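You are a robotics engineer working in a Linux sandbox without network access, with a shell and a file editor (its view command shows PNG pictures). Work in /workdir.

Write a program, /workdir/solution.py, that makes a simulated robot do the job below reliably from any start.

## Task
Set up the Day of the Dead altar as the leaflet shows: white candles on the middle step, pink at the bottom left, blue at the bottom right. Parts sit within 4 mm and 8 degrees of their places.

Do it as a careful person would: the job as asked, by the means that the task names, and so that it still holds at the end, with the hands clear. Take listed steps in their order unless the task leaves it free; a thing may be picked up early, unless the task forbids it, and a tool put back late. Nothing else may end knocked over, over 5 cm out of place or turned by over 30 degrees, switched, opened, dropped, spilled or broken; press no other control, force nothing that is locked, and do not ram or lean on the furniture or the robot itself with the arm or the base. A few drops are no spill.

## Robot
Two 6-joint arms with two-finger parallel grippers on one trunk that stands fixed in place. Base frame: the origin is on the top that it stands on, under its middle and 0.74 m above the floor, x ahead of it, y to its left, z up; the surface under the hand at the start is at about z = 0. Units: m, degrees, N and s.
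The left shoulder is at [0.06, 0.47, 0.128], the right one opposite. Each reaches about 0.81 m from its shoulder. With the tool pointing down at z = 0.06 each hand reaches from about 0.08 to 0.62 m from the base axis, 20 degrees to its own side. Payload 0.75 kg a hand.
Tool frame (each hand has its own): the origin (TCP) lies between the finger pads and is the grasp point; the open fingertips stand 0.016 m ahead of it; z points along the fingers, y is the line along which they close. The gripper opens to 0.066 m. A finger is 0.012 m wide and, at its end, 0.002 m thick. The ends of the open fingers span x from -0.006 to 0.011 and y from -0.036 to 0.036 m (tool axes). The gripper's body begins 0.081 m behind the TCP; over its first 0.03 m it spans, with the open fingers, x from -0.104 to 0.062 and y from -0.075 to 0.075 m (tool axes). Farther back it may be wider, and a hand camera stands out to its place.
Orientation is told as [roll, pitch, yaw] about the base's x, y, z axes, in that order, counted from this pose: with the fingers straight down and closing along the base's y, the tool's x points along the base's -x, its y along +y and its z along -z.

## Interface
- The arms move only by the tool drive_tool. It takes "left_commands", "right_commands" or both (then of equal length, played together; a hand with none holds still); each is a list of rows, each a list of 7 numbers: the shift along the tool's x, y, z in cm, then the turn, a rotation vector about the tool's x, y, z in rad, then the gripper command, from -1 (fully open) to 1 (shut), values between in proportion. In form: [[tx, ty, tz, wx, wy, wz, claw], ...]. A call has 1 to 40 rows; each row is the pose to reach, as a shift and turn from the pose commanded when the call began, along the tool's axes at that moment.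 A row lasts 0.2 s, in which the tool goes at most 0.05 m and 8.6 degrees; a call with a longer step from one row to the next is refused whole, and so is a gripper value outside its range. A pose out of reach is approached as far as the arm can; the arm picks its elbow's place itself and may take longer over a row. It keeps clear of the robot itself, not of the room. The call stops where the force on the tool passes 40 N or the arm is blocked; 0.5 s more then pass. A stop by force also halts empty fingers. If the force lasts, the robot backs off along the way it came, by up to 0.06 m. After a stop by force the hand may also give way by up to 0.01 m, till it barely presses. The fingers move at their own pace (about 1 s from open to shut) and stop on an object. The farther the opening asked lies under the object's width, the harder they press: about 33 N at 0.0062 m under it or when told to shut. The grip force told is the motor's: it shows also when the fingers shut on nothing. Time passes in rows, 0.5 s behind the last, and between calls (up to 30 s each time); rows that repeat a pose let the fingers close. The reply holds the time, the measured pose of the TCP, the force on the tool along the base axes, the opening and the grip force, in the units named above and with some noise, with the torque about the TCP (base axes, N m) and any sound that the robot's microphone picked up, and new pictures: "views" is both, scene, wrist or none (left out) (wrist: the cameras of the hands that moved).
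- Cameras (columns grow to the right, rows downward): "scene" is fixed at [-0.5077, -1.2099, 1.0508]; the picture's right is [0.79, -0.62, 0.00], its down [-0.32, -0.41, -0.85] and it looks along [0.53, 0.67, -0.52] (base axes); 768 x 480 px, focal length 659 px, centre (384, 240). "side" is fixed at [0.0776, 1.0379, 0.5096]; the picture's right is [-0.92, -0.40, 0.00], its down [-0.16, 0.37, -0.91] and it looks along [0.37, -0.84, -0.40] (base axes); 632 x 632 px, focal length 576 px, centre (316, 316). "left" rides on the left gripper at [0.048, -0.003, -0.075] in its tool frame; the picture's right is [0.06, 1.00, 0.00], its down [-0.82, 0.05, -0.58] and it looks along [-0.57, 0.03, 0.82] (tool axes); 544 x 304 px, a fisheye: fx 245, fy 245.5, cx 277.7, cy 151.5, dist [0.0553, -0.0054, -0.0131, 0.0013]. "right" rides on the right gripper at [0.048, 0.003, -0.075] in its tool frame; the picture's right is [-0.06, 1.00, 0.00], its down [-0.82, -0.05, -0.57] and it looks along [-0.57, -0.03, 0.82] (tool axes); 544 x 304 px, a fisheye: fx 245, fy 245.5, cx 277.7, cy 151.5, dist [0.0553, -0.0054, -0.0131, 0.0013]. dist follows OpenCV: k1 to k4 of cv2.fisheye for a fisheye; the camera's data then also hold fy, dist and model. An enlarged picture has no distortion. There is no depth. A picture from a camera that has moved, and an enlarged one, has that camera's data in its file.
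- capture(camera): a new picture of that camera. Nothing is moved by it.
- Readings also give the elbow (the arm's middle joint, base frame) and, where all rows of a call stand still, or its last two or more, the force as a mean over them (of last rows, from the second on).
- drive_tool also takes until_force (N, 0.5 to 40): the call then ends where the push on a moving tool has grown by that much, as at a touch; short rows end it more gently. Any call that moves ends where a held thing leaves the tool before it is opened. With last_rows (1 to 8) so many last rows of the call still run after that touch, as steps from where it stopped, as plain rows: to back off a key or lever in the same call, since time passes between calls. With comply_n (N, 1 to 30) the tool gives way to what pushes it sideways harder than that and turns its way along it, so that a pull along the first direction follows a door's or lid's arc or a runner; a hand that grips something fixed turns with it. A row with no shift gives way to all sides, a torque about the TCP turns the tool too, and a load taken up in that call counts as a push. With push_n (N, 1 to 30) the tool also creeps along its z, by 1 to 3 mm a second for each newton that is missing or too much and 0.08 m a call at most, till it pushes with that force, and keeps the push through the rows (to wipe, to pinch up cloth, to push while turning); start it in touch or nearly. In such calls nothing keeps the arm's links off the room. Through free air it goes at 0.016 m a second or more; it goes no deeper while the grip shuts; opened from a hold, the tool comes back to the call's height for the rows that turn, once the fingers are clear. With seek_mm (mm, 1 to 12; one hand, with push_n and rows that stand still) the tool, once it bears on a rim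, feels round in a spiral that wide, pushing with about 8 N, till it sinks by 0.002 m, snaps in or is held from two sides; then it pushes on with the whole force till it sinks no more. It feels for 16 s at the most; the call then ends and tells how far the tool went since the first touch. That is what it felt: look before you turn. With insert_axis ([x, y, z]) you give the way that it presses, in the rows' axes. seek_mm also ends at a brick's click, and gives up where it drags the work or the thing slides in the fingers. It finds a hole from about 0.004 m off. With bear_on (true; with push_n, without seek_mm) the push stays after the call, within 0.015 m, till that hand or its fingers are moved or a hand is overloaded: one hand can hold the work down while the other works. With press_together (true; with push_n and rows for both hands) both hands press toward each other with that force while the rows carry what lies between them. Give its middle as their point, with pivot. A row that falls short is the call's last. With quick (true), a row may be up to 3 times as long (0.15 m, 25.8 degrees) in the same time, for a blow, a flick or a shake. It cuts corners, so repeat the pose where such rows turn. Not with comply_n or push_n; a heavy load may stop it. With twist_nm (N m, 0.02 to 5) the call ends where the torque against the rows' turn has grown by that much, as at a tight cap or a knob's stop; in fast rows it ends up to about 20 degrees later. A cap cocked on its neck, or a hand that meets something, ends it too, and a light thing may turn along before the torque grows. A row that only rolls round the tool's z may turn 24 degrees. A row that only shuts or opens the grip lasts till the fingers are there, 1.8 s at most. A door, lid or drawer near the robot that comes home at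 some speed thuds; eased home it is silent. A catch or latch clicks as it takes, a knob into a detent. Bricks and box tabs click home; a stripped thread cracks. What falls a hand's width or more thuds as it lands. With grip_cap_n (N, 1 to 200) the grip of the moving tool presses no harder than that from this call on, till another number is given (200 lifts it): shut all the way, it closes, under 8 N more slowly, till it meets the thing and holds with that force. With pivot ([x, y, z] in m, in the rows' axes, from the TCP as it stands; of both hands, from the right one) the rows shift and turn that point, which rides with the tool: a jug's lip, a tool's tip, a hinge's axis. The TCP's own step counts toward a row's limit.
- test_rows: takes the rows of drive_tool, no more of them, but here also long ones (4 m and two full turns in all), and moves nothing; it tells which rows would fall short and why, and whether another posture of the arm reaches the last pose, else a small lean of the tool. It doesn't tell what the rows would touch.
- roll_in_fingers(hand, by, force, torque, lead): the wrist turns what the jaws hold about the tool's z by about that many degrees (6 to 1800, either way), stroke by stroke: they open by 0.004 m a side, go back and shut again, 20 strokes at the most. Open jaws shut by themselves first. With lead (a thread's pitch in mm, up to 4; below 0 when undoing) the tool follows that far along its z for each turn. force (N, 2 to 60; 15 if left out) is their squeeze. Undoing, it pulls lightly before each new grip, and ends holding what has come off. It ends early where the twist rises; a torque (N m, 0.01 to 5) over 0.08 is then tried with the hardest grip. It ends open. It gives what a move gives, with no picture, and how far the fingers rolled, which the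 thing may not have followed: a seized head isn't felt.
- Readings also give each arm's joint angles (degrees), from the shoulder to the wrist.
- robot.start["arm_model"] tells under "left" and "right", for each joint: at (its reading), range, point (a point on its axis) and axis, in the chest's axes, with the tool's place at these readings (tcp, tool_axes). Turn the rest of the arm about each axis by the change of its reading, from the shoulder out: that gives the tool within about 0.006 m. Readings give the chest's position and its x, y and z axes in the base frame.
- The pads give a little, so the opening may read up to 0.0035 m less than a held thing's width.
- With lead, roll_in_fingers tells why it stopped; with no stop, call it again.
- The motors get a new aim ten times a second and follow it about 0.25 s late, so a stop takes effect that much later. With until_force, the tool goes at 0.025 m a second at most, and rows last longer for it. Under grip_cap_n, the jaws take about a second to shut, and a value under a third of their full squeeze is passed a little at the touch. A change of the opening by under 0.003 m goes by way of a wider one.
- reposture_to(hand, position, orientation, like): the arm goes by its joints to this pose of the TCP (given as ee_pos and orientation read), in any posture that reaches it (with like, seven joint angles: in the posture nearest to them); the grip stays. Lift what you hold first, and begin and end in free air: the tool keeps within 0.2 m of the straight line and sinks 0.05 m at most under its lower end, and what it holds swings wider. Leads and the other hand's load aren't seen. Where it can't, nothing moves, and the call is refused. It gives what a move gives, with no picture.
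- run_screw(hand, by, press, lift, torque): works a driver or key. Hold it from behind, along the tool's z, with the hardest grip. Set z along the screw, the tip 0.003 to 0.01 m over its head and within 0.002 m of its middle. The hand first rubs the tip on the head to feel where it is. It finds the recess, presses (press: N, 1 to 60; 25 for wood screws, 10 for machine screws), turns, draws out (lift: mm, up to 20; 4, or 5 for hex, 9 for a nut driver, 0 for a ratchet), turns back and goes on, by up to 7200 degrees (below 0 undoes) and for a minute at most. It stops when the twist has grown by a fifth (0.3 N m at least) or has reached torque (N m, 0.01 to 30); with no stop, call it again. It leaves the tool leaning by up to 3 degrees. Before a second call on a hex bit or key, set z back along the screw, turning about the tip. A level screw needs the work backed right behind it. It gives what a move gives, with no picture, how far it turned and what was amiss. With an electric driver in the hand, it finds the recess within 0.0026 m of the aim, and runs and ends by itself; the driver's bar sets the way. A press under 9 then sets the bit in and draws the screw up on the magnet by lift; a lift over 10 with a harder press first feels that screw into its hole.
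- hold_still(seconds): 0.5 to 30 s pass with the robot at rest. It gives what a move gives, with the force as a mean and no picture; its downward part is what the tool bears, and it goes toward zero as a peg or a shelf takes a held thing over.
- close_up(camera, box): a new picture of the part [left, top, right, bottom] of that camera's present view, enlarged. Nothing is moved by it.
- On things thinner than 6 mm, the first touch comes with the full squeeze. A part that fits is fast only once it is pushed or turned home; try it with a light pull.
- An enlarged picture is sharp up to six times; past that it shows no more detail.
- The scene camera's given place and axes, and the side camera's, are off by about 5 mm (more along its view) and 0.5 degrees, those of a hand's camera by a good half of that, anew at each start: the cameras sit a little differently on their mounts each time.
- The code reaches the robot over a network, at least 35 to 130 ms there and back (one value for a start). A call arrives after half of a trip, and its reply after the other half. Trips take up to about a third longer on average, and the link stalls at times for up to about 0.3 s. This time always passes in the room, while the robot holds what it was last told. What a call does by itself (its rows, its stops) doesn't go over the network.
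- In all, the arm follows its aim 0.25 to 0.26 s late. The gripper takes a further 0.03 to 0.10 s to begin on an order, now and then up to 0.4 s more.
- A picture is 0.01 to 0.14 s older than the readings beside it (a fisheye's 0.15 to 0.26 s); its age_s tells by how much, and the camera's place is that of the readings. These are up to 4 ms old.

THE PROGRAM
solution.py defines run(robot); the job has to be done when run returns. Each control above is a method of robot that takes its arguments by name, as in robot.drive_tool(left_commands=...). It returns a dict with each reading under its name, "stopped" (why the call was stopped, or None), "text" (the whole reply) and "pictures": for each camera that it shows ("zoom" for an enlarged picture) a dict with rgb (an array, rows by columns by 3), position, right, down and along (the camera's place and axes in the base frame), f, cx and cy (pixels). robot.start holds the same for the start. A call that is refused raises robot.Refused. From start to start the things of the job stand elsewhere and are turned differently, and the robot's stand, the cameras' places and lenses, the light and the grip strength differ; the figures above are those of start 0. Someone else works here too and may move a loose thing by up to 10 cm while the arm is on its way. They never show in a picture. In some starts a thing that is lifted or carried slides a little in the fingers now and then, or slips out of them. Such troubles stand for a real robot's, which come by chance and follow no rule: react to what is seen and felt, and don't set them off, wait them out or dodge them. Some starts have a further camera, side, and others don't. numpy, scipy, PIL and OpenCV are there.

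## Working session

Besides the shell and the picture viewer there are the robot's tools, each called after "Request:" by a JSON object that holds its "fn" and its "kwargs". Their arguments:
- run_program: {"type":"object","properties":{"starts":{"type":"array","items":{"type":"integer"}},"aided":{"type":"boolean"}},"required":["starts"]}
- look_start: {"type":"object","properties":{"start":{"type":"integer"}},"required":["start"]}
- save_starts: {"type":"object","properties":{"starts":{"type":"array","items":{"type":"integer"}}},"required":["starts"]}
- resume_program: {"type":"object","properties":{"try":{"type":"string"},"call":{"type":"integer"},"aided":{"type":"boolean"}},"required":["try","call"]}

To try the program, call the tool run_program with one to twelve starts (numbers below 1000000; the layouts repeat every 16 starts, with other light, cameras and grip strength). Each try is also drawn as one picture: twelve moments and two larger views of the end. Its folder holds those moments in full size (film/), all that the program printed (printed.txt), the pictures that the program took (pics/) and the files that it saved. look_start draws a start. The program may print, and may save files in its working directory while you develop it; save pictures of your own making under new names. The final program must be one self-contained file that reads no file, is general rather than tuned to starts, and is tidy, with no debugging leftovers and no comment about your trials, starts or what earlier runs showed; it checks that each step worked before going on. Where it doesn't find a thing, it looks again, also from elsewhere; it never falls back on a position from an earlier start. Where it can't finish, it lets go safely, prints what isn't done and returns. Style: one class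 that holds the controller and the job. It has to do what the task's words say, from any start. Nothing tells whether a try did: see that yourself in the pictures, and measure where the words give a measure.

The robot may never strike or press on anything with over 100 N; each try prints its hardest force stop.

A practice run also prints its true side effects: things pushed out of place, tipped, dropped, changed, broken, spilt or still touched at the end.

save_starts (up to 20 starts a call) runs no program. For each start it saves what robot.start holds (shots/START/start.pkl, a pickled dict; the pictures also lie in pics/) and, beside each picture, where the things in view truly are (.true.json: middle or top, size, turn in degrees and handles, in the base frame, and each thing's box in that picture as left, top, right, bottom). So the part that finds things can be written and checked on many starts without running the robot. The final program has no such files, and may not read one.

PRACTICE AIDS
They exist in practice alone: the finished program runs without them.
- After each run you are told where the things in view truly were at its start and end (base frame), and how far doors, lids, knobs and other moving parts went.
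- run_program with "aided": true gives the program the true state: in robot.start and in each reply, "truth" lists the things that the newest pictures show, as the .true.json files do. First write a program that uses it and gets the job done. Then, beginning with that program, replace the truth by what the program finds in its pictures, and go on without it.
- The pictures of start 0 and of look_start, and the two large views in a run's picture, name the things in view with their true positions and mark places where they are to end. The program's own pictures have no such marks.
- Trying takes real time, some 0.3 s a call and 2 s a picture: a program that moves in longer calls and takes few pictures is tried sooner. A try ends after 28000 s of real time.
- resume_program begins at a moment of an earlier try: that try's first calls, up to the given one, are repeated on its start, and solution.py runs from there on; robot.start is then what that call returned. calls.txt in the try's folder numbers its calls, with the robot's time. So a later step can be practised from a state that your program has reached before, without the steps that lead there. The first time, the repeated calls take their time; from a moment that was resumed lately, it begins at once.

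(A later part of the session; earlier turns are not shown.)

```bash
cd /workdir/dev; sed -n 276,320p src/p1_geometry.py; sed -n 1,32p src/p2_vision.py; cat src/p3_motion.py
```

```text
KEEP_OUT = (0, 0, -75, 119)  # a sphere under the shoulder that the robot does not let its hand enter
HUB = 40  # how near the wrist may come to the waist's axis, where the tool's pose no longer decides the posture
MAST = shape(solid(lathe((45, 0), (45, 50), (25, 80), sides=12), BLACK),
             solid(np.vstack([ball((-10, 0, 80), 26), ball((-170, 0, 580), 32)]), BLACK),
             solid(ball((-135, 0, 670), 85), BLACK))


def hand_beads(opening):
    fingers = FINGER_BEADS + (0, opening / 2, 0, 0)
    return np.vstack([*LINK_BEADS[2], fingers, fingers * (1, -1, 1, 1)])


def frames(joints):
    """Poses of the upper arm, the forearm and the tool, seen from the shoulder."""
    waist, shoulder, elbow, roll, wrist, spin = np.moveaxis(joints, -1, 0)
    upper = turn("z", waist) @ turn("y", shoulder)
    fore = upper @ shift(60, 0, 300) @ turn("y", elbow)
    return upper, fore, fore @ shift(z=FOREARM) @ turn("z", roll) @ turn("y", wrist) @ turn("z", spin) @ shift(z=HAND)


def forward(joints):
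    return frames(joints)[2]


def inverse(tool):
    """Joint angles for tool poses seen from the shoulder; beyond reach the elbow comes out just past its limit."""
    x, y, z = np.moveaxis(tool[..., :3, 3] - HAND * tool[..., :3, 2], -1, 0)
    bend = np.arccos(np.clip((x * x + y * y + z * z - UPPER_ARM ** 2 - FOREARM ** 2) / (2 * UPPER_ARM * FOREARM), -1, 1))
    bend = np.maximum(bend, JOINT_LOW[2] - RESERVE - BEND)
    lean = np.arctan2(np.hypot(x, y), z) - np.arctan2(FOREARM * np.sin(bend), UPPER_ARM + FOREARM * np.cos(bend))
    waist = np.arctan2(y, x)
    wrist = turn("y", -lean - bend) @ turn("z", -waist) @ tool
    return np.stack([waist, lean - BEND, bend + BEND, np.arctan2(wrist[..., 1, 2], wrist[..., 0, 2]),
                     np.arccos(np.clip(wrist[..., 2, 2], -1, 1)), np.arctan2(wrist[..., 2, 1], -wrist[..., 2, 0])], -1)


def sag(joints):
    """How far the arm's weight pulls each joint beyond its command."""
    upper, fore = np.sin(joints[..., 1] + BEND), np.sin(joints[..., 1] + joints[..., 2])
    angles = np.zeros_like(joints)
    angles[..., 1], angles[..., 2] = .7 * upper + .55 * fore, .6 * fore
    return angles * DEG


# ------------------------------------------------------------------ pictures

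GAZE = 13 * DEG  # angle between the fingers and the middle of a hand camera's free view
WIDE, NEAR = (.18, 0, .84, .5), (.28, 0, .74, .5)  # parts of a hand camera's picture
TONES = np.array([[1 / 3, 1, 0], [1 / 3, -1, 1], [1 / 3, 0, -1]])  # log colour to lightness, redness and yellowness
PALETTE = (  # colour, its mean tones beside the altar's white, and their spreads
    (TABLE, -.68, -.41, -.02, .14, .06, .04), (TABLE, -1.15, -.36, 0, .35, .07, .05),
    (WHITE, -.03, 0, 0, .15, .04, .04), (WAX, -.45, .03, .06, .25, .04, .05), (BEIGE, -.25, .03, .12, .15, .04, .03),
    (HOLE, -1.6, -.14, 0, .25, .1, .05), (HOLE, -1.5, 0, 0, .45, .07, .05), (BLACK, -.6, -.03, -.12, .3, .05, .06),
    (WOOD, -.45, .12, .22, .15, .04, .04), (WOOD, -.76, .12, .25, .27, .04, .04),
    (STRAW, -.55, .11, .4, .25, .06, .06), (STRAW, -.98, .2, .46, .3, .06, .08), (CLAY, -1.05, .53, .29, .3, .08, .09),
    (ORANGE, -.76, .34, 1.05, .3, .12, .2), (ORANGE, -1.4, .54, .83, .35, .1, .17), (ORANGE, -1.8, .58, .56, .25, .1, .12),
    (GREEN, -1.1, -.56, .42, .25, .11, .08), (GREEN, -1, -.36, .33, .4, .07, .07), (OLIVE, -.98, -.11, .36, .3, .07, .09),
    (PINK, -.7, .74, -.36, .22, .12, .08), (BLUE, -.83, -.45, -.42, .22, .12, .08), (PURPLE, -.82, .31, -.66, .3, .1, .12))
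LEVELS = np.arange(-3.2, .4, .045)


def colour_table():
    """For every quantised log colour, the chance that it shows each colour of the palette."""
    tones = (box(LEVELS, LEVELS, LEVELS) @ TONES).astype("f4")
    table = np.zeros((LIT + 1, len(tones)), "f4")
    for colour, *numbers in PALETTE:
        error = (tones - np.float32(numbers[:3])) / np.float32(numbers[3:])
        table[colour] += (1 + dot(error, error) / 8) ** -5.5 / np.prod(numbers[3:])
    table /= table.sum(0) + 1
    white, grey = table[WHITE].copy(), table[WAX] + table[BLACK]  # shaded white, wax and a shine on black all look grey
    table[WHITE], table[WAX], table[BLACK] = white + grey, grey + white / 2, table[HOLE] + .6 * grey
    table[LIT] = (table[WHITE] + table[BEIGE] / 2) * np.clip(1 + 1.5 * tones[:, 0], .3, 1.2)
    return table


SHARES = colour_table()
# ------------------------------------------------------------------ the job

SAFE = 25  # clearance kept on the way from one place to another
ROOMY = 16  # clearance that is ample while taking hold or letting go
BACK = 45  # how far the hand backs off along its fingers
RISE = 50  # how far a part is lifted straight up
HOVER = 15  # how far over the rim of its seat a part is brought in
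POOR = -60  # the worth of a way to take or leave a part that is just good enough
DETOUR = {"cross": -15, "candle": -25, "arch": -40}  # the worth of passing a part to the other hand
HOME = np.array([0, -38, 88, 0, 100, 0]) * DEG
TRAVEL = np.array([450, 450, 350, 130, 180, 90])  # roughly how far the hand goes for a radian of each joint
MIDDLE = np.array([330, 40])  # the middle of the working area
ARM_DOUBT = np.r_[np.array([4, 1.5, 1.5, 3.5, 2, 2]) * DEG,  # how far joint readings, base and camera mount may be off
                  25, 25, 2, np.array([.4, .4, .1]) * DEG, 3, 3, 3, np.full(3, .35 * DEG)]
ARM_SCATTER = np.r_[.35, .35, .3, np.full(3, .06 * DEG)]


def effort(change):
    """The size of a change of joint angles."""
    return norm(change * TRAVEL, axis=-1)


class AltarSetter:
    """Finds the parts, plans the arms' moves and sets the altar up in the leaflet's order."""

    def __init__(self, robot):
        self.robot = robot
        self.troubles = RuntimeError, LookupError, ValueError, robot.Refused
        self.random = np.random.default_rng(0)
        self.cameras = {name: Record(lens=picture, pose=self.camera_pose(picture), white=np.full(3, 5.3))
                        for name, picture in robot.start["pictures"].items()}
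        self.arms = [Record(name=name, side=side, shoulder=shift(60, 470 * side, 128), base=shift(60, 470 * side, 128),
                            offsets=np.zeros(6), opening=OPEN, play=16, held=None, shunned=[], sightings=[], errors=np.zeros(18))
                     for name, side in (("left", 1), ("right", -1))]
        self.read(robot.start)
        for arm in self.arms:
            arm.mount = arm.given_mount = inv(self.tool(arm)) @ self.cameras[arm.name].pose
        self.table = Record(pose=shift(*MIDDLE), half=np.array([380, 580]))
        self.altar = None
        self.things = []
        self.floor = 230
        self.whim = 0
        self.spot = None
        self.tasks = []

    def log(self, *a): getattr(self.robot, "note", lambda *a: None)(self, *a)  #D
    # -------------------------------------------------------------- the robot's state

    @staticmethod
    def camera_pose(picture):
        axes = np.stack([picture["right"], picture["down"], picture["along"]], 1)
        return twist(np.r_[np.multiply(picture["position"], 1000), Rotation.from_matrix(axes).as_rotvec()])

    def read(self, reply):
        for arm in self.arms:
            rotation = Rotation.from_euler("xyz", reply[arm.name + "_orientation"], degrees=True)
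            pose = twist(np.r_[np.multiply(reply[arm.name + "_ee_pos"], 1000), rotation.as_rotvec()]) @ DOWN
            arm.reading = inverse(inv(arm.shoulder) @ pose)
            arm.width = reply[arm.name + "_width"] * 1000
            if arm.held:
                arm.held.pose = self.tool(arm) @ arm.grip

    def other(self, arm):
        return self.arms[arm is self.arms[0]]

    @staticmethod
    def joints(arm):
        return arm.reading + arm.offsets

    def tool(self, arm):
        return arm.base @ forward(self.joints(arm))

    @staticmethod
    def reach(arm, tools):
        """Joint angles for tool poses, and whether the arm can take them."""
        joints = inverse(inv(arm.base) @ tools)
        return joints, ((joints > JOINT_LOW) & (joints < JOINT_HIGH)).all(-1)

    @staticmethod
    def links(arm, joints, width):
        poses = [arm.base @ pose for pose in frames(joints)]
        return ([thing("link", pose, form) for pose, form in zip(poses, LINKS)]
                + [thing("finger", poses[2] @ shift(y=side * width / 2), form) for side, form in FINGERS.items()])

    def stand(self):
        return [thing("mast", np.eye(4), MAST)] + [thing("pedestal", arm.base, PEDESTAL) for arm in self.arms]

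    # -------------------------------------------------------------- moving

    def obstacles(self, arm=None, ignored=(), ghosts=()):
        """The skins of the things, and for an arm also of the other arm, ready for distance queries."""
        body = self.stand() + list(ghosts)
        if arm:
            other, ignored = self.other(arm), (arm.held, *ignored)
            body += self.links(other, self.joints(other), other.width)
        skins = [apply(item.pose, item.shape.skin) for item in self.others(*ignored)]
        return cKDTree(np.vstack(skins + [apply(item.pose, item.shape.skin[::4]) for item in body]), balanced_tree=False)

    def clearance(self, arm, joints, obstacles, hand, limit=SAFE + 5, close=False):
        """The least distance from the arm, with the spheres of its hand, to anything else, up to a limit.

        In close work, gaps at the fingertips count threefold. Otherwise the height over the table
        counts a third, since loose things may have been moved there.
        """
        groups = [np.vstack(rows) for rows in LINK_BEADS[:2]] + [hand]
        upper, fore, tool = [apply(arm.base @ pose, group[:, :3]) for pose, group in zip(frames(joints), groups)]
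        centres, radii = np.concatenate([upper, fore, tool], 1), np.vstack(groups)[:, 3]
        gaps = (centres[..., 2] - radii - self.floor + 1) / (1 if close else 3)
        gaps[:, :len(groups[0])] = limit
        for chosen in (radii < 5, (radii >= 5) & (radii < 20), radii >= 20):
            nearest = obstacles.query(centres[:, chosen], distance_upper_bound=radii[chosen].max() + limit)[0]
            gaps[:, chosen] = np.minimum(gaps[:, chosen], nearest - radii[chosen])
        gaps[:, radii < 5] *= 3 if close else 1
        own = norm(tool[:, ::2, None] - upper[:, None], axis=-1).min(2) - hand[::2, 3] - radii[0]
        barred = norm(apply(forward(joints - arm.offsets), hand[:, :3]) - KEEP_OUT[:3], axis=-1) - hand[:, 3] - KEEP_OUT[3]
        off_axis = norm(fore[:, -1:, :2] - arm.base[:2, 3], axis=-1) - HUB
        return np.hstack([gaps, own, off_axis, 4 * barred[:, hand[:, 3] > 1]]).min(1, initial=limit)

    @staticmethod
    def load(part, grip):
        """A few well spread points of a part, as small spheres in the tool's frame."""
        points = np.vstack([part.shape.corners, part.shape.skin[::5]])
        chosen, gaps = [], np.full(len(points), np.inf)
        for _ in range(50):
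            chosen.append(points[gaps.argmax()])
            gaps = np.minimum(gaps, norm(points - chosen[-1], axis=1))
        return np.insert(apply(grip, np.array(chosen)), 3, 1, 1)

    def hand(self, arm):
        """Spheres that fill a hand and what it holds."""
        if arm.held:
            return np.vstack([hand_beads(arm.width), self.load(arm.held, arm.grip)])
        return hand_beads(arm.opening)

    def route(self, arm, goal, room):
        """Joint angles by way of which the arm gets to the goal, found by growing a tree of ways from either end."""
        ends = np.array([arm.aim + arm.offsets, goal])
        margins, trees = self.clearance(arm, ends, *room), [[[end]] for end in ends]

        def line(start, end, step):
            return np.linspace(start, end, int(effort(end - start) / step) + 2)

        def stride(start, end):
            path = line(start, end, 12)
            wanted = np.minimum((margins - 2 + effort(path[:, None] - ends) * safe / 200).min(1), safe)
            for first in range(1, len(path), 15):
                free = self.clearance(arm, path[first:first + 15], *room) > wanted[first:first + 15]
                if not free.all():
                    return path[(first + free.argmin() - 1) * 4 // 5]
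            return end

        def grow(tree, target):
            way = tree[effort(np.array([way[-1] for way in tree]) - target).argmin()]
            tree.append(way + [stride(way[-1], target)])
            return tree[-1]

        for count in range(800):
            safe, side = SAFE / (1 + count / 250), count % 2
            step = self.random.normal(size=6) * np.repeat([3, .5 * DEG], 3) * (count % 25)
            near = arm.base @ forward(trees[side][self.random.integers(len(trees[side]))][-1] if count > 20 else ends[side])
            target = self.reach(arm, shift(z=14 * (count % 11)) @ near @ twist(step))[0]
            if count % 7 == 6:
                target = self.random.normal((ends[side] + HOME) / 2, 35 * DEG)
            way = grow(trees[side], np.clip(target, JOINT_LOW, JOINT_HIGH))
            back = grow(trees[1 - side], way[-1])
            if back[-1] is way[-1]:
                way = (way + back[::-1])[::1 - 2 * side]
                rest, stops = [node for pair in zip(way, way[1:]) for node in line(*pair, 70)[1:]], [ends[0]]
                while rest:
                    last = next((index for index in range(len(rest))[::-1] if stride(stops[-1], rest[index]) is rest[index]), 0)
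                    stops, rest = stops + [rest[last]], rest[last + 1:]
                if count > 30: self.log("   route", arm.name, count, len(stops), margins)  #D
                return stops
        raise LookupError("no free way for the %s arm" % arm.name)

    def anchor(self, arm):
        """Commands the pose that the hand has, so that the commanded pose is known again."""
        arm.aim, arm.lead = arm.reading, np.zeros(6)
        arm.command = arm.reading - sag(arm.reading)
        pose = arm.shoulder @ forward(arm.command) @ DOWN
        angles = Rotation.from_matrix(pose[:3, :3]).as_euler("xyz", degrees=True)
        self.read(self.robot.reposture_to(hand=arm.name, position=(pose[:3, 3] / 1000).tolist(),
                                          orientation=angles.tolist()))

    def drive(self, arm, commands, **options):
        """Sends joint commands as rows, and makes sure that the arm followed and still has its load."""
        for first in range(0, len(commands), 40):
            chunk = np.array(commands[first:first + 40])
            steps = untwist(inv(forward(arm.command)) @ forward(chunk))
            rows = np.c_[steps[:, :3] / 10, steps[:, 3:], np.full(len(steps), 1 - 2 * arm.opening / OPEN)]
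            try:
                reply = self.robot.drive_tool(**{arm.name + "_commands": rows.tolist()}, **options)
            except self.robot.Refused:
                self.anchor(arm)
                raise
            arm.command = chunk[-1]
            self.read(reply)
            trouble, lag = reply["stopped"], untwist(inv(forward(arm.command)) @ forward(arm.reading))
            if arm.held and arm.width < max(arm.held_width - 9, .5):
                trouble = "the %s slipped out" % arm.held.kind
                self.things, arm.held = self.others(arm.held), None
            if "out of reach" in reply["text"] or norm(lag[:3]) > 45 or norm(lag[3:]) > 7 * DEG:
                trouble = trouble or "it did not follow"
            if trouble:
                self.spot = self.tool(arm)[:3, 3]
                self.anchor(arm)
                raise RuntimeError("the %s arm stopped: %s" % (arm.name, trouble))

    def follow(self, arm, path, rest=2):
        """Takes the arm through joint angles, commanding ahead of them by its sag and friction."""
        commands = []
        for aim in path - arm.offsets:
            arm.lead = np.clip(arm.lead + 8 * (aim - arm.aim), -FRICTION, FRICTION)
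            arm.aim = aim
            commands.append(aim - sag(aim) + arm.lead)
        self.drive(arm, commands + commands[-1:] * rest)

    def travel(self, arm, goal):
        """Goes to joint angles by a free way, slowing down at each bend and where it is narrow."""
        room = self.obstacles(arm), self.hand(arm)
        path, stops = [], self.route(arm, goal, room)
        for start, end in zip(stops, stops[1:]):
            line = np.linspace(start, end, 31)
            steps = untwist(inv(forward(line[:-1])) @ forward(line[1:]))
            angles = np.maximum(norm(steps[:, 3:], axis=1), np.abs(line[1] - start).max())
            rows = np.maximum(norm(steps[:, :3], axis=1) / 40, angles / (6.8 * DEG)) + 1e-3
            times = np.r_[0, np.cumsum(rows / np.clip(self.clearance(arm, line[1:], *room) / (SAFE + 5), .25, 1))]
            shares = np.interp(eased(int(times[-1]) + 4), times / times[-1], np.linspace(0, 1, len(line)))
            path.append(start + np.outer(shares, end - start))
        self.follow(arm, np.vstack(path))

    def go_home(self):
        """Takes the empty hands up and out of the way."""
        for arm in sorted(self.arms, key=lambda arm: -self.tool(arm)[2, 3]):
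            if not arm.held and effort(self.joints(arm) - HOME) > 30:
                self.travel(arm, HOME)
                self.anchor(arm)

    def glide(self, arm, *goals, pace=10):
        """Takes the tool straight from pose to pose, by about pace millimetres a row."""
        poses = [arm.base @ forward(arm.aim + arm.offsets)]
        for goal in goals:
            step = untwist(inv(poses[-1]) @ goal)
            rows = int(max(norm(step[:3]) / pace, norm(step[3:]) / (3 * DEG))) + 3
            poses += list(poses[-1] @ twist(np.outer(eased(rows), step)))
        self.follow(arm, np.clip(self.reach(arm, np.array(poses[1:]))[0], JOINT_LOW - RESERVE, JOINT_HIGH + RESERVE))

    def nudge(self, arm, steps):
        """Adds steps to the joint commands, and takes the pose that comes of it as the aim."""
        self.drive(arm, arm.command + steps)
        arm.aim = arm.reading
        arm.lead = np.clip(arm.command - arm.reading + sag(arm.reading), -FRICTION, FRICTION)

    def land(self, arm, points, places, tolerance):
        """Brings points of the tool, which hover over their places, down through them.

        The other joints are nudged till the shoulder alone can do it; their friction then keeps the tool on its line.
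        """
        for lenience in (1, 1, 1, 1, 1.2, 1.4, 1.6, 1.8, 2, 2.3, 2.6, 3, np.inf):
            spots = apply(arm.base @ forward(self.joints(arm) + np.vstack([np.diag(FRICTION), np.zeros(6)])), points)
            swing, offsets = spots[1] - spots[-1], places - spots
            misses = offsets - swing * offsets[..., 2:] / swing[:, 2:]
            worst = norm(misses[-1], axis=1).max()
            self.log("   land", misses[-1][:, :2].ravel(), offsets[-1][:, 2])  #D
            if worst < tolerance * lenience:
                break
            rates = (misses[-1] - misses[:-1]).reshape(6, -1).T
            step = FRICTION * np.linalg.lstsq(rates, misses[-1].ravel(), rcond=.03)[0] * min(.7, 1 / worst)
            self.nudge(arm, [step, step])
        angle = FRICTION[1] * (offsets[-1, :, 2].mean() - 7) / swing[:, 2].mean()
        slack = FRICTION - (arm.command - arm.reading + sag(arm.reading))
        self.nudge(arm, np.outer(slack[1] + angle * np.r_[eased(5), 1, 1], np.eye(6)[1]))

    def set_jaws(self, arm, opening, **options):
        """Opens or shuts the fingers while the arm stays where it is, without pushing."""
        arm.opening, arm.aim, arm.lead = opening, arm.reading, np.zeros(6)
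        self.drive(arm, [arm.aim - sag(arm.aim)] * 7, **options)
```

```bash
cd /workdir/dev; cat src/p4_seeing.py src/p5_planning.py
```

```text
    # -------------------------------------------------------------- seeing

    def aim_view(self, view):
        """Sets a view's camera pose, and the robot that it may show, by what is known of the arms."""
        view.pose, view.robot, view.depths = self.cameras[view.camera].pose, self.stand(), {}
        for arm, (reading, width) in zip(self.arms, view.readings):
            links = self.links(arm, reading + arm.offsets, width)
            if arm.name == view.camera:
                view.pose = links.pop(2).pose @ arm.mount
            view.robot += links

    def picture(self, camera, window):
        """An enlarged view of a part of a camera's picture, given in shares of its size."""
        size = self.cameras[camera].lens["rgb"].shape[1::-1]
        shot = self.robot.close_up(camera=camera, box=np.multiply(window, size * 2).round().astype(int).tolist())
        return self.make_view(camera, shot["pictures"]["zoom"])

    def make_view(self, camera, shot):
        view = Record(camera=camera, rgb=cv2.GaussianBlur(np.asarray(shot["rgb"], "u1"), (0, 0), .6), focal=shot["f"],
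                      centre=np.array([shot["cx"], shot["cy"]]) - .5,
                      readings=[(arm.reading, arm.width) for arm in self.arms])
        view.n = getattr(self.robot, "n", 0)  #D
        self.aim_view(view)
        self.balance(view)
        return view

    def balance(self, view):
        """Finds what white looks like in a view, from the altar and the table top."""
        pixels = lattice(view, 14)
        logs, directions = log_colour(sample(view.rgb, pixels)).reshape(-1, 3), rays(view, pixels.reshape(-1, 2))
        eye, camera = view.pose[:3, 3], self.cameras[view.camera]
        depth = cast(self.things + view.robot, eye, directions)[0]
        spots = floor_spots(view, directions)
        if self.altar is None:
            logs = logs[np.isinf(depth) & (np.abs(spots[:, :2] - MIDDLE) < 260).all(1)]
            logs = logs[logs.sum(1).argsort()]
            camera.white = np.median(logs[-len(logs) // 6:], 0)
        else:
            table = np.isinf(depth) & self.on_table(spots, 20)
            treads = np.isfinite(depth) & (cast([self.altar], eye, directions)[0] == depth)
            treads[treads] = np.isin((eye[2] + directions[treads, 2] * depth[treads]).round(1), np.array(STEPS)[:, 2])
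            whites = np.vstack([logs[table] @ TONES - PALETTE[0][1:4], logs[treads] @ TONES])
            whites = whites[(np.abs(whites - camera.white @ TONES)[:, 1:] < .18).all(1)]
            if len(whites) > 40:
                camera.white = np.median(whites, 0) @ inv(TONES)
        view.white = camera.white.astype("f4")

    def register(self, view, rough=False):
        """Corrects a view's pose by the altar in it, and learns from that where its camera and arm truly are."""
        altar, others = thing("altar", self.altar.pose), self.others(self.altar)
        if len(outline(view, altar, others)[0]) < 40:
            return False
        if rough:
            altar.pose = search([view], altar, scatter(altar, 96, 8, range(-12, 13, 3)), 7)
            fit([view], altar, others, (30, 30, 30, 8, 8, 8), (14, 9, 6))
        if self.floor:
            quality, covariance = fit([view], altar, others, (12, 12, 12, 2, 2, 2), (4, 2, 1), view.pose)
        else:
            quality, covariance = fit([view], altar, others, (1.5, 1.5, 1.5, .3, .3, .3), (2.5, 1), view.pose)
        self.log("   register", view.camera, quality, untwist(inv(view.pose) @ self.altar.pose @ inv(altar.pose) @ view.pose) / [1, 1, 1, DEG, DEG, DEG])  #D
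        if not quality > .55:
            return False
        seen = inv(view.pose) @ altar.pose
        for arm, (reading, _) in zip(self.arms, view.readings):
            if arm.name == view.camera:
                arm.sightings.append((reading, seen, np.linalg.cholesky(inv(covariance + np.diag(ARM_SCATTER ** 2))).T))
                self.calibrate(arm)
                self.aim_view(view)
        self.cameras[view.camera].pose = view.pose = self.altar.pose @ inv(seen)
        return True

    def calibrate(self, arm):
        """Fits an arm's joint offsets, its base and its camera's mount to all its sightings of the altar."""
        readings, seen, weights = map(np.array, zip(*arm.sightings))

        def misfit(scaled):
            errors = scaled * ARM_DOUBT
            arm.offsets, arm.base = errors[:6], arm.shoulder @ twist(errors[6:12])
            arm.mount = arm.given_mount @ twist(errors[12:])
            misses = untwist(seen @ inv(self.altar.pose) @ arm.base @ forward(readings + arm.offsets) @ arm.mount)
            return np.r_[dot(weights, misses[:, None]).ravel(), scaled]

        arm.errors = least_squares(misfit, arm.errors, loss="soft_l1", f_scale=2, max_nfev=30).x
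        misfit(arm.errors)

    def recentre(self):
        """Moves the altar so that the calibrated shoulders lie where they belong."""
        left, right = (arm.base[:2, 3] for arm in self.arms)
        drift = shift(*(left + right) / 2) @ turn("z", np.arctan2(*(left - right) * (-1, 1))) @ shift(-60)
        self.altar.pose = inv(drift) @ self.altar.pose
        for arm in self.arms:
            self.calibrate(arm)

    def others(self, *items):
        return [other for other in self.things if not any(other is item for item in items)]

    def find_table(self, views):
        """Finds the table top's outline."""
        places = area((-400, -1000), (1100, 1000), 8)
        top = votes(views, self.things, np.dstack([places, np.zeros(places.shape[:2])]), TABLE) > .5
        top = cv2.morphologyEx(np.uint8(top), cv2.MORPH_OPEN, np.ones((5, 5))) > 0
        centre, size, angle = cv2.minAreaRect(places[top].astype("f4"))
        self.table = Record(pose=shift(*centre) @ turn("z", angle * DEG), half=np.divide(size, 2))

    def on_table(self, points, margin):
        return (np.abs(apply(inv(self.table.pose), points)[..., :2]) < self.table.half - margin).all(-1)

    def find_leaflet(self, views):
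        """Finds the leaflet's stand by its outline against the table."""
        masked, poses = [], []
        for view in views:
            directions = rays(view, lattice(view, 8).reshape(-1, 2))
            depth = depth_map(view, self.things)
            bare = self.on_table(floor_spots(view, directions), 20).reshape(depth.shape) & (depth > 9000)
            bare = cv2.resize(cv2.erode(np.uint8(bare), None), view.rgb.shape[1::-1])
            masked.append(Record(**{**vars(view), "rgb": view.rgb * bare[..., None]}))
        for y in (-420, 0, 420):
            item = thing("leaflet", shift(560, y))
            for reach, step, yaws in ((240, 15, range(-16, 17, 4)), (16, 4, range(-3, 4))):
                item.pose = search(self.best_views(masked, item, 7), item, scatter(item, reach, step, yaws), step)
            poses += list(item.pose @ shift(np.arange(-60, 61, 20)))
        return self.confirm("leaflet", 1, views, poses)

    def supports(self):
        return [item for item in self.things if item.kind in ("altar", "block", "rack")]

    @staticmethod
    def leeway(item, reach):
        """By how much a resting thing may differ from its supposed pose."""
        return (reach, reach, 1.5, .5, .5, 10) if item.pose[2, 2] > .99 else (reach, reach, 10, 12, 12, 12)

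    def guesses(self, kind, count, views, low, high, ways):
        """Poses in a part of the table at which the views' colours suggest a thing of a kind."""
        form = SHAPES[kind]
        step = np.clip(form.radius / 25, 3.5, 8)
        places = area(low, high, step)
        heights = ground(self.supports(), places).round()
        alike = [item for item in self.things if item.shape.pieces[-1].colour == form.pieces[-1].colour]
        taken = ground(alike + self.named("leaflet") + self.stand()[1:], places) > heights
        poses = []
        for rest in ways:
            standing = abs(rest[2, 2]) > .99
            turns = 1 if standing and kind in ROUND else int(np.pi * form.radius / step)
            scores, yaws = np.zeros((2,) + heights.shape)
            for height in [heights] if standing else np.unique(heights):
                level = heights == height
                window = ndimage.find_objects(ndimage.maximum_filter(np.uint8(level), 2 * int(form.radius / step) + 9))[0]
                scores[level], yaws[level] = [values[level[window]] for values in
                                              sweep(views, form, rest, self.things, places[window], height, around(turns))]
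            scores[taken | ~self.on_table(np.dstack([places, heights]), 0)] = 0
            if standing:
                scores[cv2.morphologyEx(heights, cv2.MORPH_GRADIENT, np.ones((5, 5))) > 5] = 0
            for _ in range(count):
                best = np.unravel_index(scores.argmax(), scores.shape)
                if scores[best] > .13:
                    poses.append(shift(*places[best], heights[best]) @ turn("z", yaws[best]) @ rest)
                scores[norm(places - places[best], axis=2) < max(30, form.radius * .7)] = 0
        return poses

    def tumbles(self, kind, views, low, high):
        """Poses of any slant, as of a part that leans on others, at which its colours fill space in the views."""
        form, step = SHAPES[kind], 5
        places, gaps, seeds = area(low, high, step), {}, []
        points = np.vstack([piece.skin for piece in form.pieces]) - form.centre
        colours = np.concatenate([[piece.colour] * len(piece.skin) for piece in form.pieces])
        points, colours = points[::len(points) // 50], colours[::len(points) // 50]
        for colour in set(colours):
            filled = np.dstack([votes(views, self.things, np.insert(places, 2, z, 2), colour, 1.5).T > .45 for z in range(0, 220, step)])
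            gaps[colour] = np.minimum(ndimage.distance_transform_edt(~filled), 5)
            seeds += list(np.argwhere(filled) * step)
        if not seeds:
            return []

        def misfit(poses):
            cells = np.moveaxis(apply(poses, points), -1, 0) / step
            return sum(ndimage.map_coordinates(gap, cells[..., colours == colour], order=1, cval=5).sum(-1) for colour, gap in gaps.items())

        poses = twist(np.c_[self.random.choice(seeds, 50000), Rotation.random(50000, self.random).as_rotvec()])
        poses = poses @ shift(*-self.random.choice(points, len(poses)).T)
        poses = poses[misfit(poses).argsort()[:500]]
        for size in np.linspace(12, 2, 100):
            moved = poses @ twist(self.random.normal(0, size, (len(poses), 6)) / np.repeat([1, form.radius], 3))
            poses = np.where((misfit(moved) < misfit(poses))[:, None, None], moved, poses)
        poses = poses[misfit(poses).argsort()]
        novel = ~np.triu(cdist(*[apply(poses, points).reshape(len(poses), -1)] * 2) < 150, 1).any(0)
        self.info = misfit(poses[novel][:8]) / len(points), len(seeds)  #D
        return list(shift(*low) @ poses[novel][:8] @ shift(*-form.centre))

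    def lies_still(self, item):
        """Whether a thing stands, or else rests on something without being sunk in it."""
        skin = apply(item.pose, item.shape.skin)
        sunk, borne = [skin[:, 2] < ground(things, skin[:, :2]) + gap for things, gap in ((self.supports(), -4), (self.things, 6))]
        return item.pose[2, 2] > .99 or (borne.any() and sunk.mean() < .1)

    def confirm(self, kind, count, views, poses):
        """Fits a kind of thing from each of the poses, and adds those that the views bear out best, count at most."""
        tried, found = [], []
        for pose in poses:
            item = thing(kind, pose)
            chosen = self.best_views(views, item)
            if abs(pose[2, 2]) < .99:
                for size in (1, .5):
                    item.pose = search(chosen, item, jiggle(item, np.multiply((7, 7, 10, 15, 15, 15), size), shift(*middle(item))), 5 * size)
            elif kind in ("block", "rack"):
                item.pose = search(chosen, item, scatter(item, 36, 4, range(-12, 13, 3)), 4)
            quality = fit(chosen, item, self.things, self.leeway(item, 10), (10, 6, 3, 1.5))[0]
            item.quality = credit(chosen, item, self.things, quality)
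            tried.append(item)
        self.info = sorted([np.nan_to_num(item.quality) for item in tried])[::-1]  #D
        self.log("  seek", kind, count, np.array(self.info)[:8])  #D
        tried = [item for item in tried if item.quality > (.5 if kind == "white candle" else .35) and self.lies_still(item)]
        self.tried = tried  #D
        for item in sorted(tried, key=lambda item: -item.quality - .1 * (item.pose[2, 2] > .99)):
            if len(found) < count and all(norm(middle(item) - middle(other)) > 25 for other in found + self.named(kind)):
                found.append(item)
        self.things += found
        return found

    def named(self, kind):
        return [item for item in self.things if item.kind == kind]

    def seek(self, kind, count, views, low=(-130, -700), high=(800, 780), anyhow=False):
        """Looks for things of a kind in a part of the table: as they are laid out, or in any way they may have come to lie."""
        if kind == "leaflet":
            return self.find_leaflet(views)
        holder, holes = HOLES.get(family(kind), (None, ()))
        poses = [item.pose @ turn("z", yaw) @ shift(*hole, 6) for item in self.named(holder) for hole in holes
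                 for yaw in (0, np.pi)]
        poses += [task.goal for task in self.tasks if anyhow and task.kind == kind]
        ways = rests(kind)[:holder is None]
        if kind == "marigold" or anyhow and family(kind) in GRASPS:
            poses, ways = poses + self.tumbles(kind, views, low, high), rests(kind)
        return self.confirm(kind, count, views, poses + self.guesses(kind, 2 * count + 3, views, low, high, ways))

    def best_views(self, views, item, count=5):
        """The views that show most of a thing."""
        points, worth = apply(item.pose, item.shape.skin[::len(item.shape.skin) // 40]), []
        for view in views:
            pixels, ahead = project(view, points)
            distance = norm(points - view.pose[:3, 3], axis=1)
            nearest = sample(depth_map(view, self.others(item)), (pixels[None] - 3.5) / 8)[0]
            worth.append(((framed(view, pixels) & (ahead > 15) & (nearest > distance - 5)) / distance).sum())
        return [views[index] for index in np.argsort(worth)[-count:] if worth[index]]


    def vantage(self, arm, points, distances, slope, eyes=(), ghosts=(), subject=None):
        """Joint angles from which a hand's camera has a free view of points, near a slope and across earlier eyes' views."""
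        centre = points.mean(0)
        azimuth, slant, distance, roll = combos(around(16), np.arange(0, 73, 12) * DEG, distances, around(8))
        sights = shift(*centre) @ turn("z", azimuth) @ turn("y", slant) @ turn("z", roll) @ DOWN @ shift(z=-distance)
        joints, able = self.reach(arm, sights @ turn("y", GAZE) @ shift(*-arm.mount[:3, 3]))
        cost = (700 * abs(slant - slope * DEG) + distance + .3 * effort(joints - self.joints(arm))
                + 60 * abs(joints[:, 3]) + self.random.normal(0, 50 * self.whim, len(able)))[able]
        joints, sights, other = joints[able], sights[able], self.other(arm)
        screens = self.others(subject) + self.stand() + list(ghosts[-5:] or self.links(other, self.joints(other), other.width))
        for point in points:
            offsets = sights[:, :3, 3] - point
            cost += 1500 / len(points) * (cast(screens, point, unit(offsets))[0] < norm(offsets, axis=1))
        if len(eyes):
            alike = np.max((sights[:, :3, 2] @ unit(centre - eyes).T) ** 2, 1)
            cost += 500 * (alike + alike ** 20)
        room = self.obstacles(arm, ghosts=ghosts), hand_beads(OPEN)
        for batch in np.array_split(joints[cost.argsort()], len(cost) // 100 + 1):
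            free = batch[self.clearance(arm, batch, *room, limit=2 * SAFE) > (SAFE if self.floor else 1.7 * SAFE)]
            if len(free):
                return free[0]
        raise LookupError("no view for the %s arm" % arm.name)

    def look(self, arm, window=WIDE, rough=False):
        view = self.picture(arm.name, window)
        self.register(view, rough)
        return view

    def look_from(self, arm, joints, window=WIDE, rough=False):
        arm.opening = OPEN
        self.travel(arm, joints)
        return self.look(arm, window, rough)

    # -------------------------------------------------------------- planning

    @staticmethod
    @cache
    def grasps(kind, play):
        """The ways in which a hand can hold a part, in groups of one width: tool poses in the part's frame."""
        groups, skin = [], cKDTree(SHAPES[kind].skin)
        for point, yaw, slants, width, bite, handicap in GRASPS[family(kind)]:
            slant, tilt, flip = combos(slants, range(-170, 181, 10), (0, 180) if point[1] else [0])
            tools = (shift(*point) @ turn("z", yaw * DEG) @ turn("x", slant * DEG) @ turn("y", tilt * DEG)
                     @ turn("z", flip * DEG) @ DOWN @ shift(-PADS[0], 0, bite - 16))
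            opening = min(width + play, OPEN)
            hand = hand_beads(opening)
            tools = tools[(skin.query(apply(tools, hand[:, :3]))[0] - hand[:, 3]).min(1) > 1]
            groups.append(Record(tools=symmetries(kind)[:, None] @ tools, cost=handicap + (16 - play) / 2, width=width,
                                 opening=opening))
        return groups

    @staticmethod
    def stages(part, tools, rise=0):
        """Tool poses, three on the way of an empty hand away from a part there, and three on that of a hand with it."""
        back, raised = tools @ shift(z=-BACK), shift(z=rise) @ tools
        if part.kind == "tamal":
            back = shift(z=BACK) @ tools
        return np.stack([tools, (tools + back) / 2, back, shift(z=35) @ back,
                         (tools + raised) / 2, raised, raised + (back - tools) * .45])

    def ease(self, arm, stages, obstacles, opening):
        """How well an arm can go through the stages of taking hold or letting go; -inf where it cannot."""
        joints = self.reach(arm, stages)[0].reshape(len(stages), -1, 6)
        spare = np.minimum(joints - JOINT_LOW, JOINT_HIGH - joints).min((0, 2)) / DEG
        room = np.where((spare > 2) & (np.ptp(joints, axis=0).max(1) < 1), ROOMY, 0.)
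        for stage in joints:
            room[room > 2] = np.minimum(room[room > 2], self.clearance(
                arm, stage[room > 2], obstacles, hand_beads(opening), ROOMY, close=True))
        tilt = np.arccos(-stages[0, ..., 2, 2].clip(-1, 1)).ravel()
        cost = (80 / np.maximum(room, 1) + 40 / np.clip(spare, 1, 30)
                + joints[0, :, 3] ** 2 + joints[0, :, 5] ** 2 / 4 + 2 * tilt ** 2)
        for tool in arm.shunned:
            change = (stages[0] - tool).reshape(-1, 4, 4)
            cost += 8 * np.exp(-3 * (change[:, :3, :3] ** 2).sum((1, 2))) * (norm(change[:, :3, 3], axis=1) < 110)
        return np.where(room > 2, -cost, -np.inf).reshape(stages.shape[1:-2])

    def access(self, part, ghosts):
        """How well a hand can take hold of a part if further things stand about."""
        obstacles = self.obstacles(ignored=[part], ghosts=ghosts)
        return max(self.ease(arm, self.stages(part, part.pose @ group.tools, RISE), obstacles, group.opening).max() - group.cost
                   for arm in self.arms for group in self.grasps(part.kind, 8))

    def settings(self, arm, part, task, tools, opening):
        """For grasps of a part: the tool poses at which it is let go at its goal, and how well the arm manages them."""
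        drop = np.maximum(task.depth + 14 - apply(tools, PADS)[..., 2], 0) * (task.depth > 40)
        poses = shift(z=drop) @ task.goal @ tools
        stages = self.stages(part, poses, task.depth - drop + HOVER)
        return poses, self.ease(arm, stages, self.obstacles(ignored=[part]), opening)

    def transfer(self, part, task, detour=-np.inf):
        """The best arm, grasp and tool pose for taking a part to a goal. A change of grip on the way is worth detour."""
        obstacles, best = self.obstacles(ignored=[part]), Record(score=-np.inf, direct=False)
        for group in self.grasps(part.kind, 16) + self.grasps(part.kind, 8):
            for arm in self.arms if best.score < -20 - group.cost else ():
                take = self.ease(arm, self.stages(part, part.pose @ group.tools, RISE), obstacles, group.opening)
                usable = np.isfinite(take.max(0))
                if usable.any():
                    take, tools = take[:, usable], group.tools[:, usable]
                    places, leave = self.settings(arm, part, task, tools, group.opening)
                    scores = (take.max(0) + np.maximum(leave.max(0), detour) - group.cost
                              + self.random.normal(0, self.whim, usable.sum()))
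                    if scores.max() > best.score:
                        index = scores.argmax()
                        best = Record(score=scores.max(), part=part, arm=arm, group=group,
                                      grip=inv(tools[take[:, index].argmax(), index]),
                                      place=places[leave[:, index].argmax(), index], direct=leave[:, index].max() > detour)
        return best

    @staticmethod
    def hand_gap(giver, tool, opening):
        """The room between a hand that holds a part, and then lets go, and another one at a pose in the part's frame."""
        own, hand = hand_beads(giver.width + 14), hand_beads(opening)
        holder = apply(inv(giver.grip) @ shift(z=[0, -BACK]), own[:, :3]).reshape(-1, 3)
        return (cdist(apply(tool, hand[:, :3]), holder) - hand[:, 3:] - np.tile(own[:, 3], 2)).min()

    def meeting(self, giver, task):
        """Where a hand offers what it holds to the other one, and how that one takes it."""
        part, taker, options = giver.held, self.other(giver), []
        for group in self.grasps(part.kind, 16):
            worth = np.maximum(self.settings(taker, part, task, group.tools, group.opening)[1].max(0), POOR) - group.cost
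            for tool, value in zip(group.tools.reshape(-1, 4, 4), np.tile(worth, len(group.tools))):
                gap = self.hand_gap(giver, tool, group.opening)
                if gap > 2.5:
                    options.append((value - 40 / min(gap, 12), tool, group))
        obstacles = self.obstacles(ignored=[part])
        spots = self.random.uniform((120, -160, 180), (330, 160, 380), (3000, 3))
        poses = twist(np.c_[spots, Rotation.random(len(spots), self.random).as_rotvec()]) @ shift(*-part.shape.centre)
        poses = poses[obstacles.query(spots)[0] > part.shape.radius + SAFE]
        for _, tool, group in sorted(options, key=lambda option: -option[0])[:30]:
            scores = (self.ease(giver, self.stages(part, poses @ inv(giver.grip)), obstacles, OPEN) - poses[:, 2, 3] / 100
                      + self.ease(taker, self.stages(part, poses @ tool), obstacles, OPEN))
            for pose in poses[np.argsort(-scores)[:min(5, np.isfinite(scores).sum())]]:
                offer = self.reach(giver, pose @ inv(giver.grip))[0]
                ahead = self.obstacles(ignored=self.things, ghosts=self.links(giver, offer, 0)[:3])
                if self.clearance(taker, self.reach(taker, self.stages(part, pose @ tool))[0], ahead, hand_beads(0)).min() > 12:
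                    return offer, Record(part=part, arm=taker, group=group, grip=inv(tool))
        raise RuntimeError("no way to pass the %s to the other hand" % part.kind)
```

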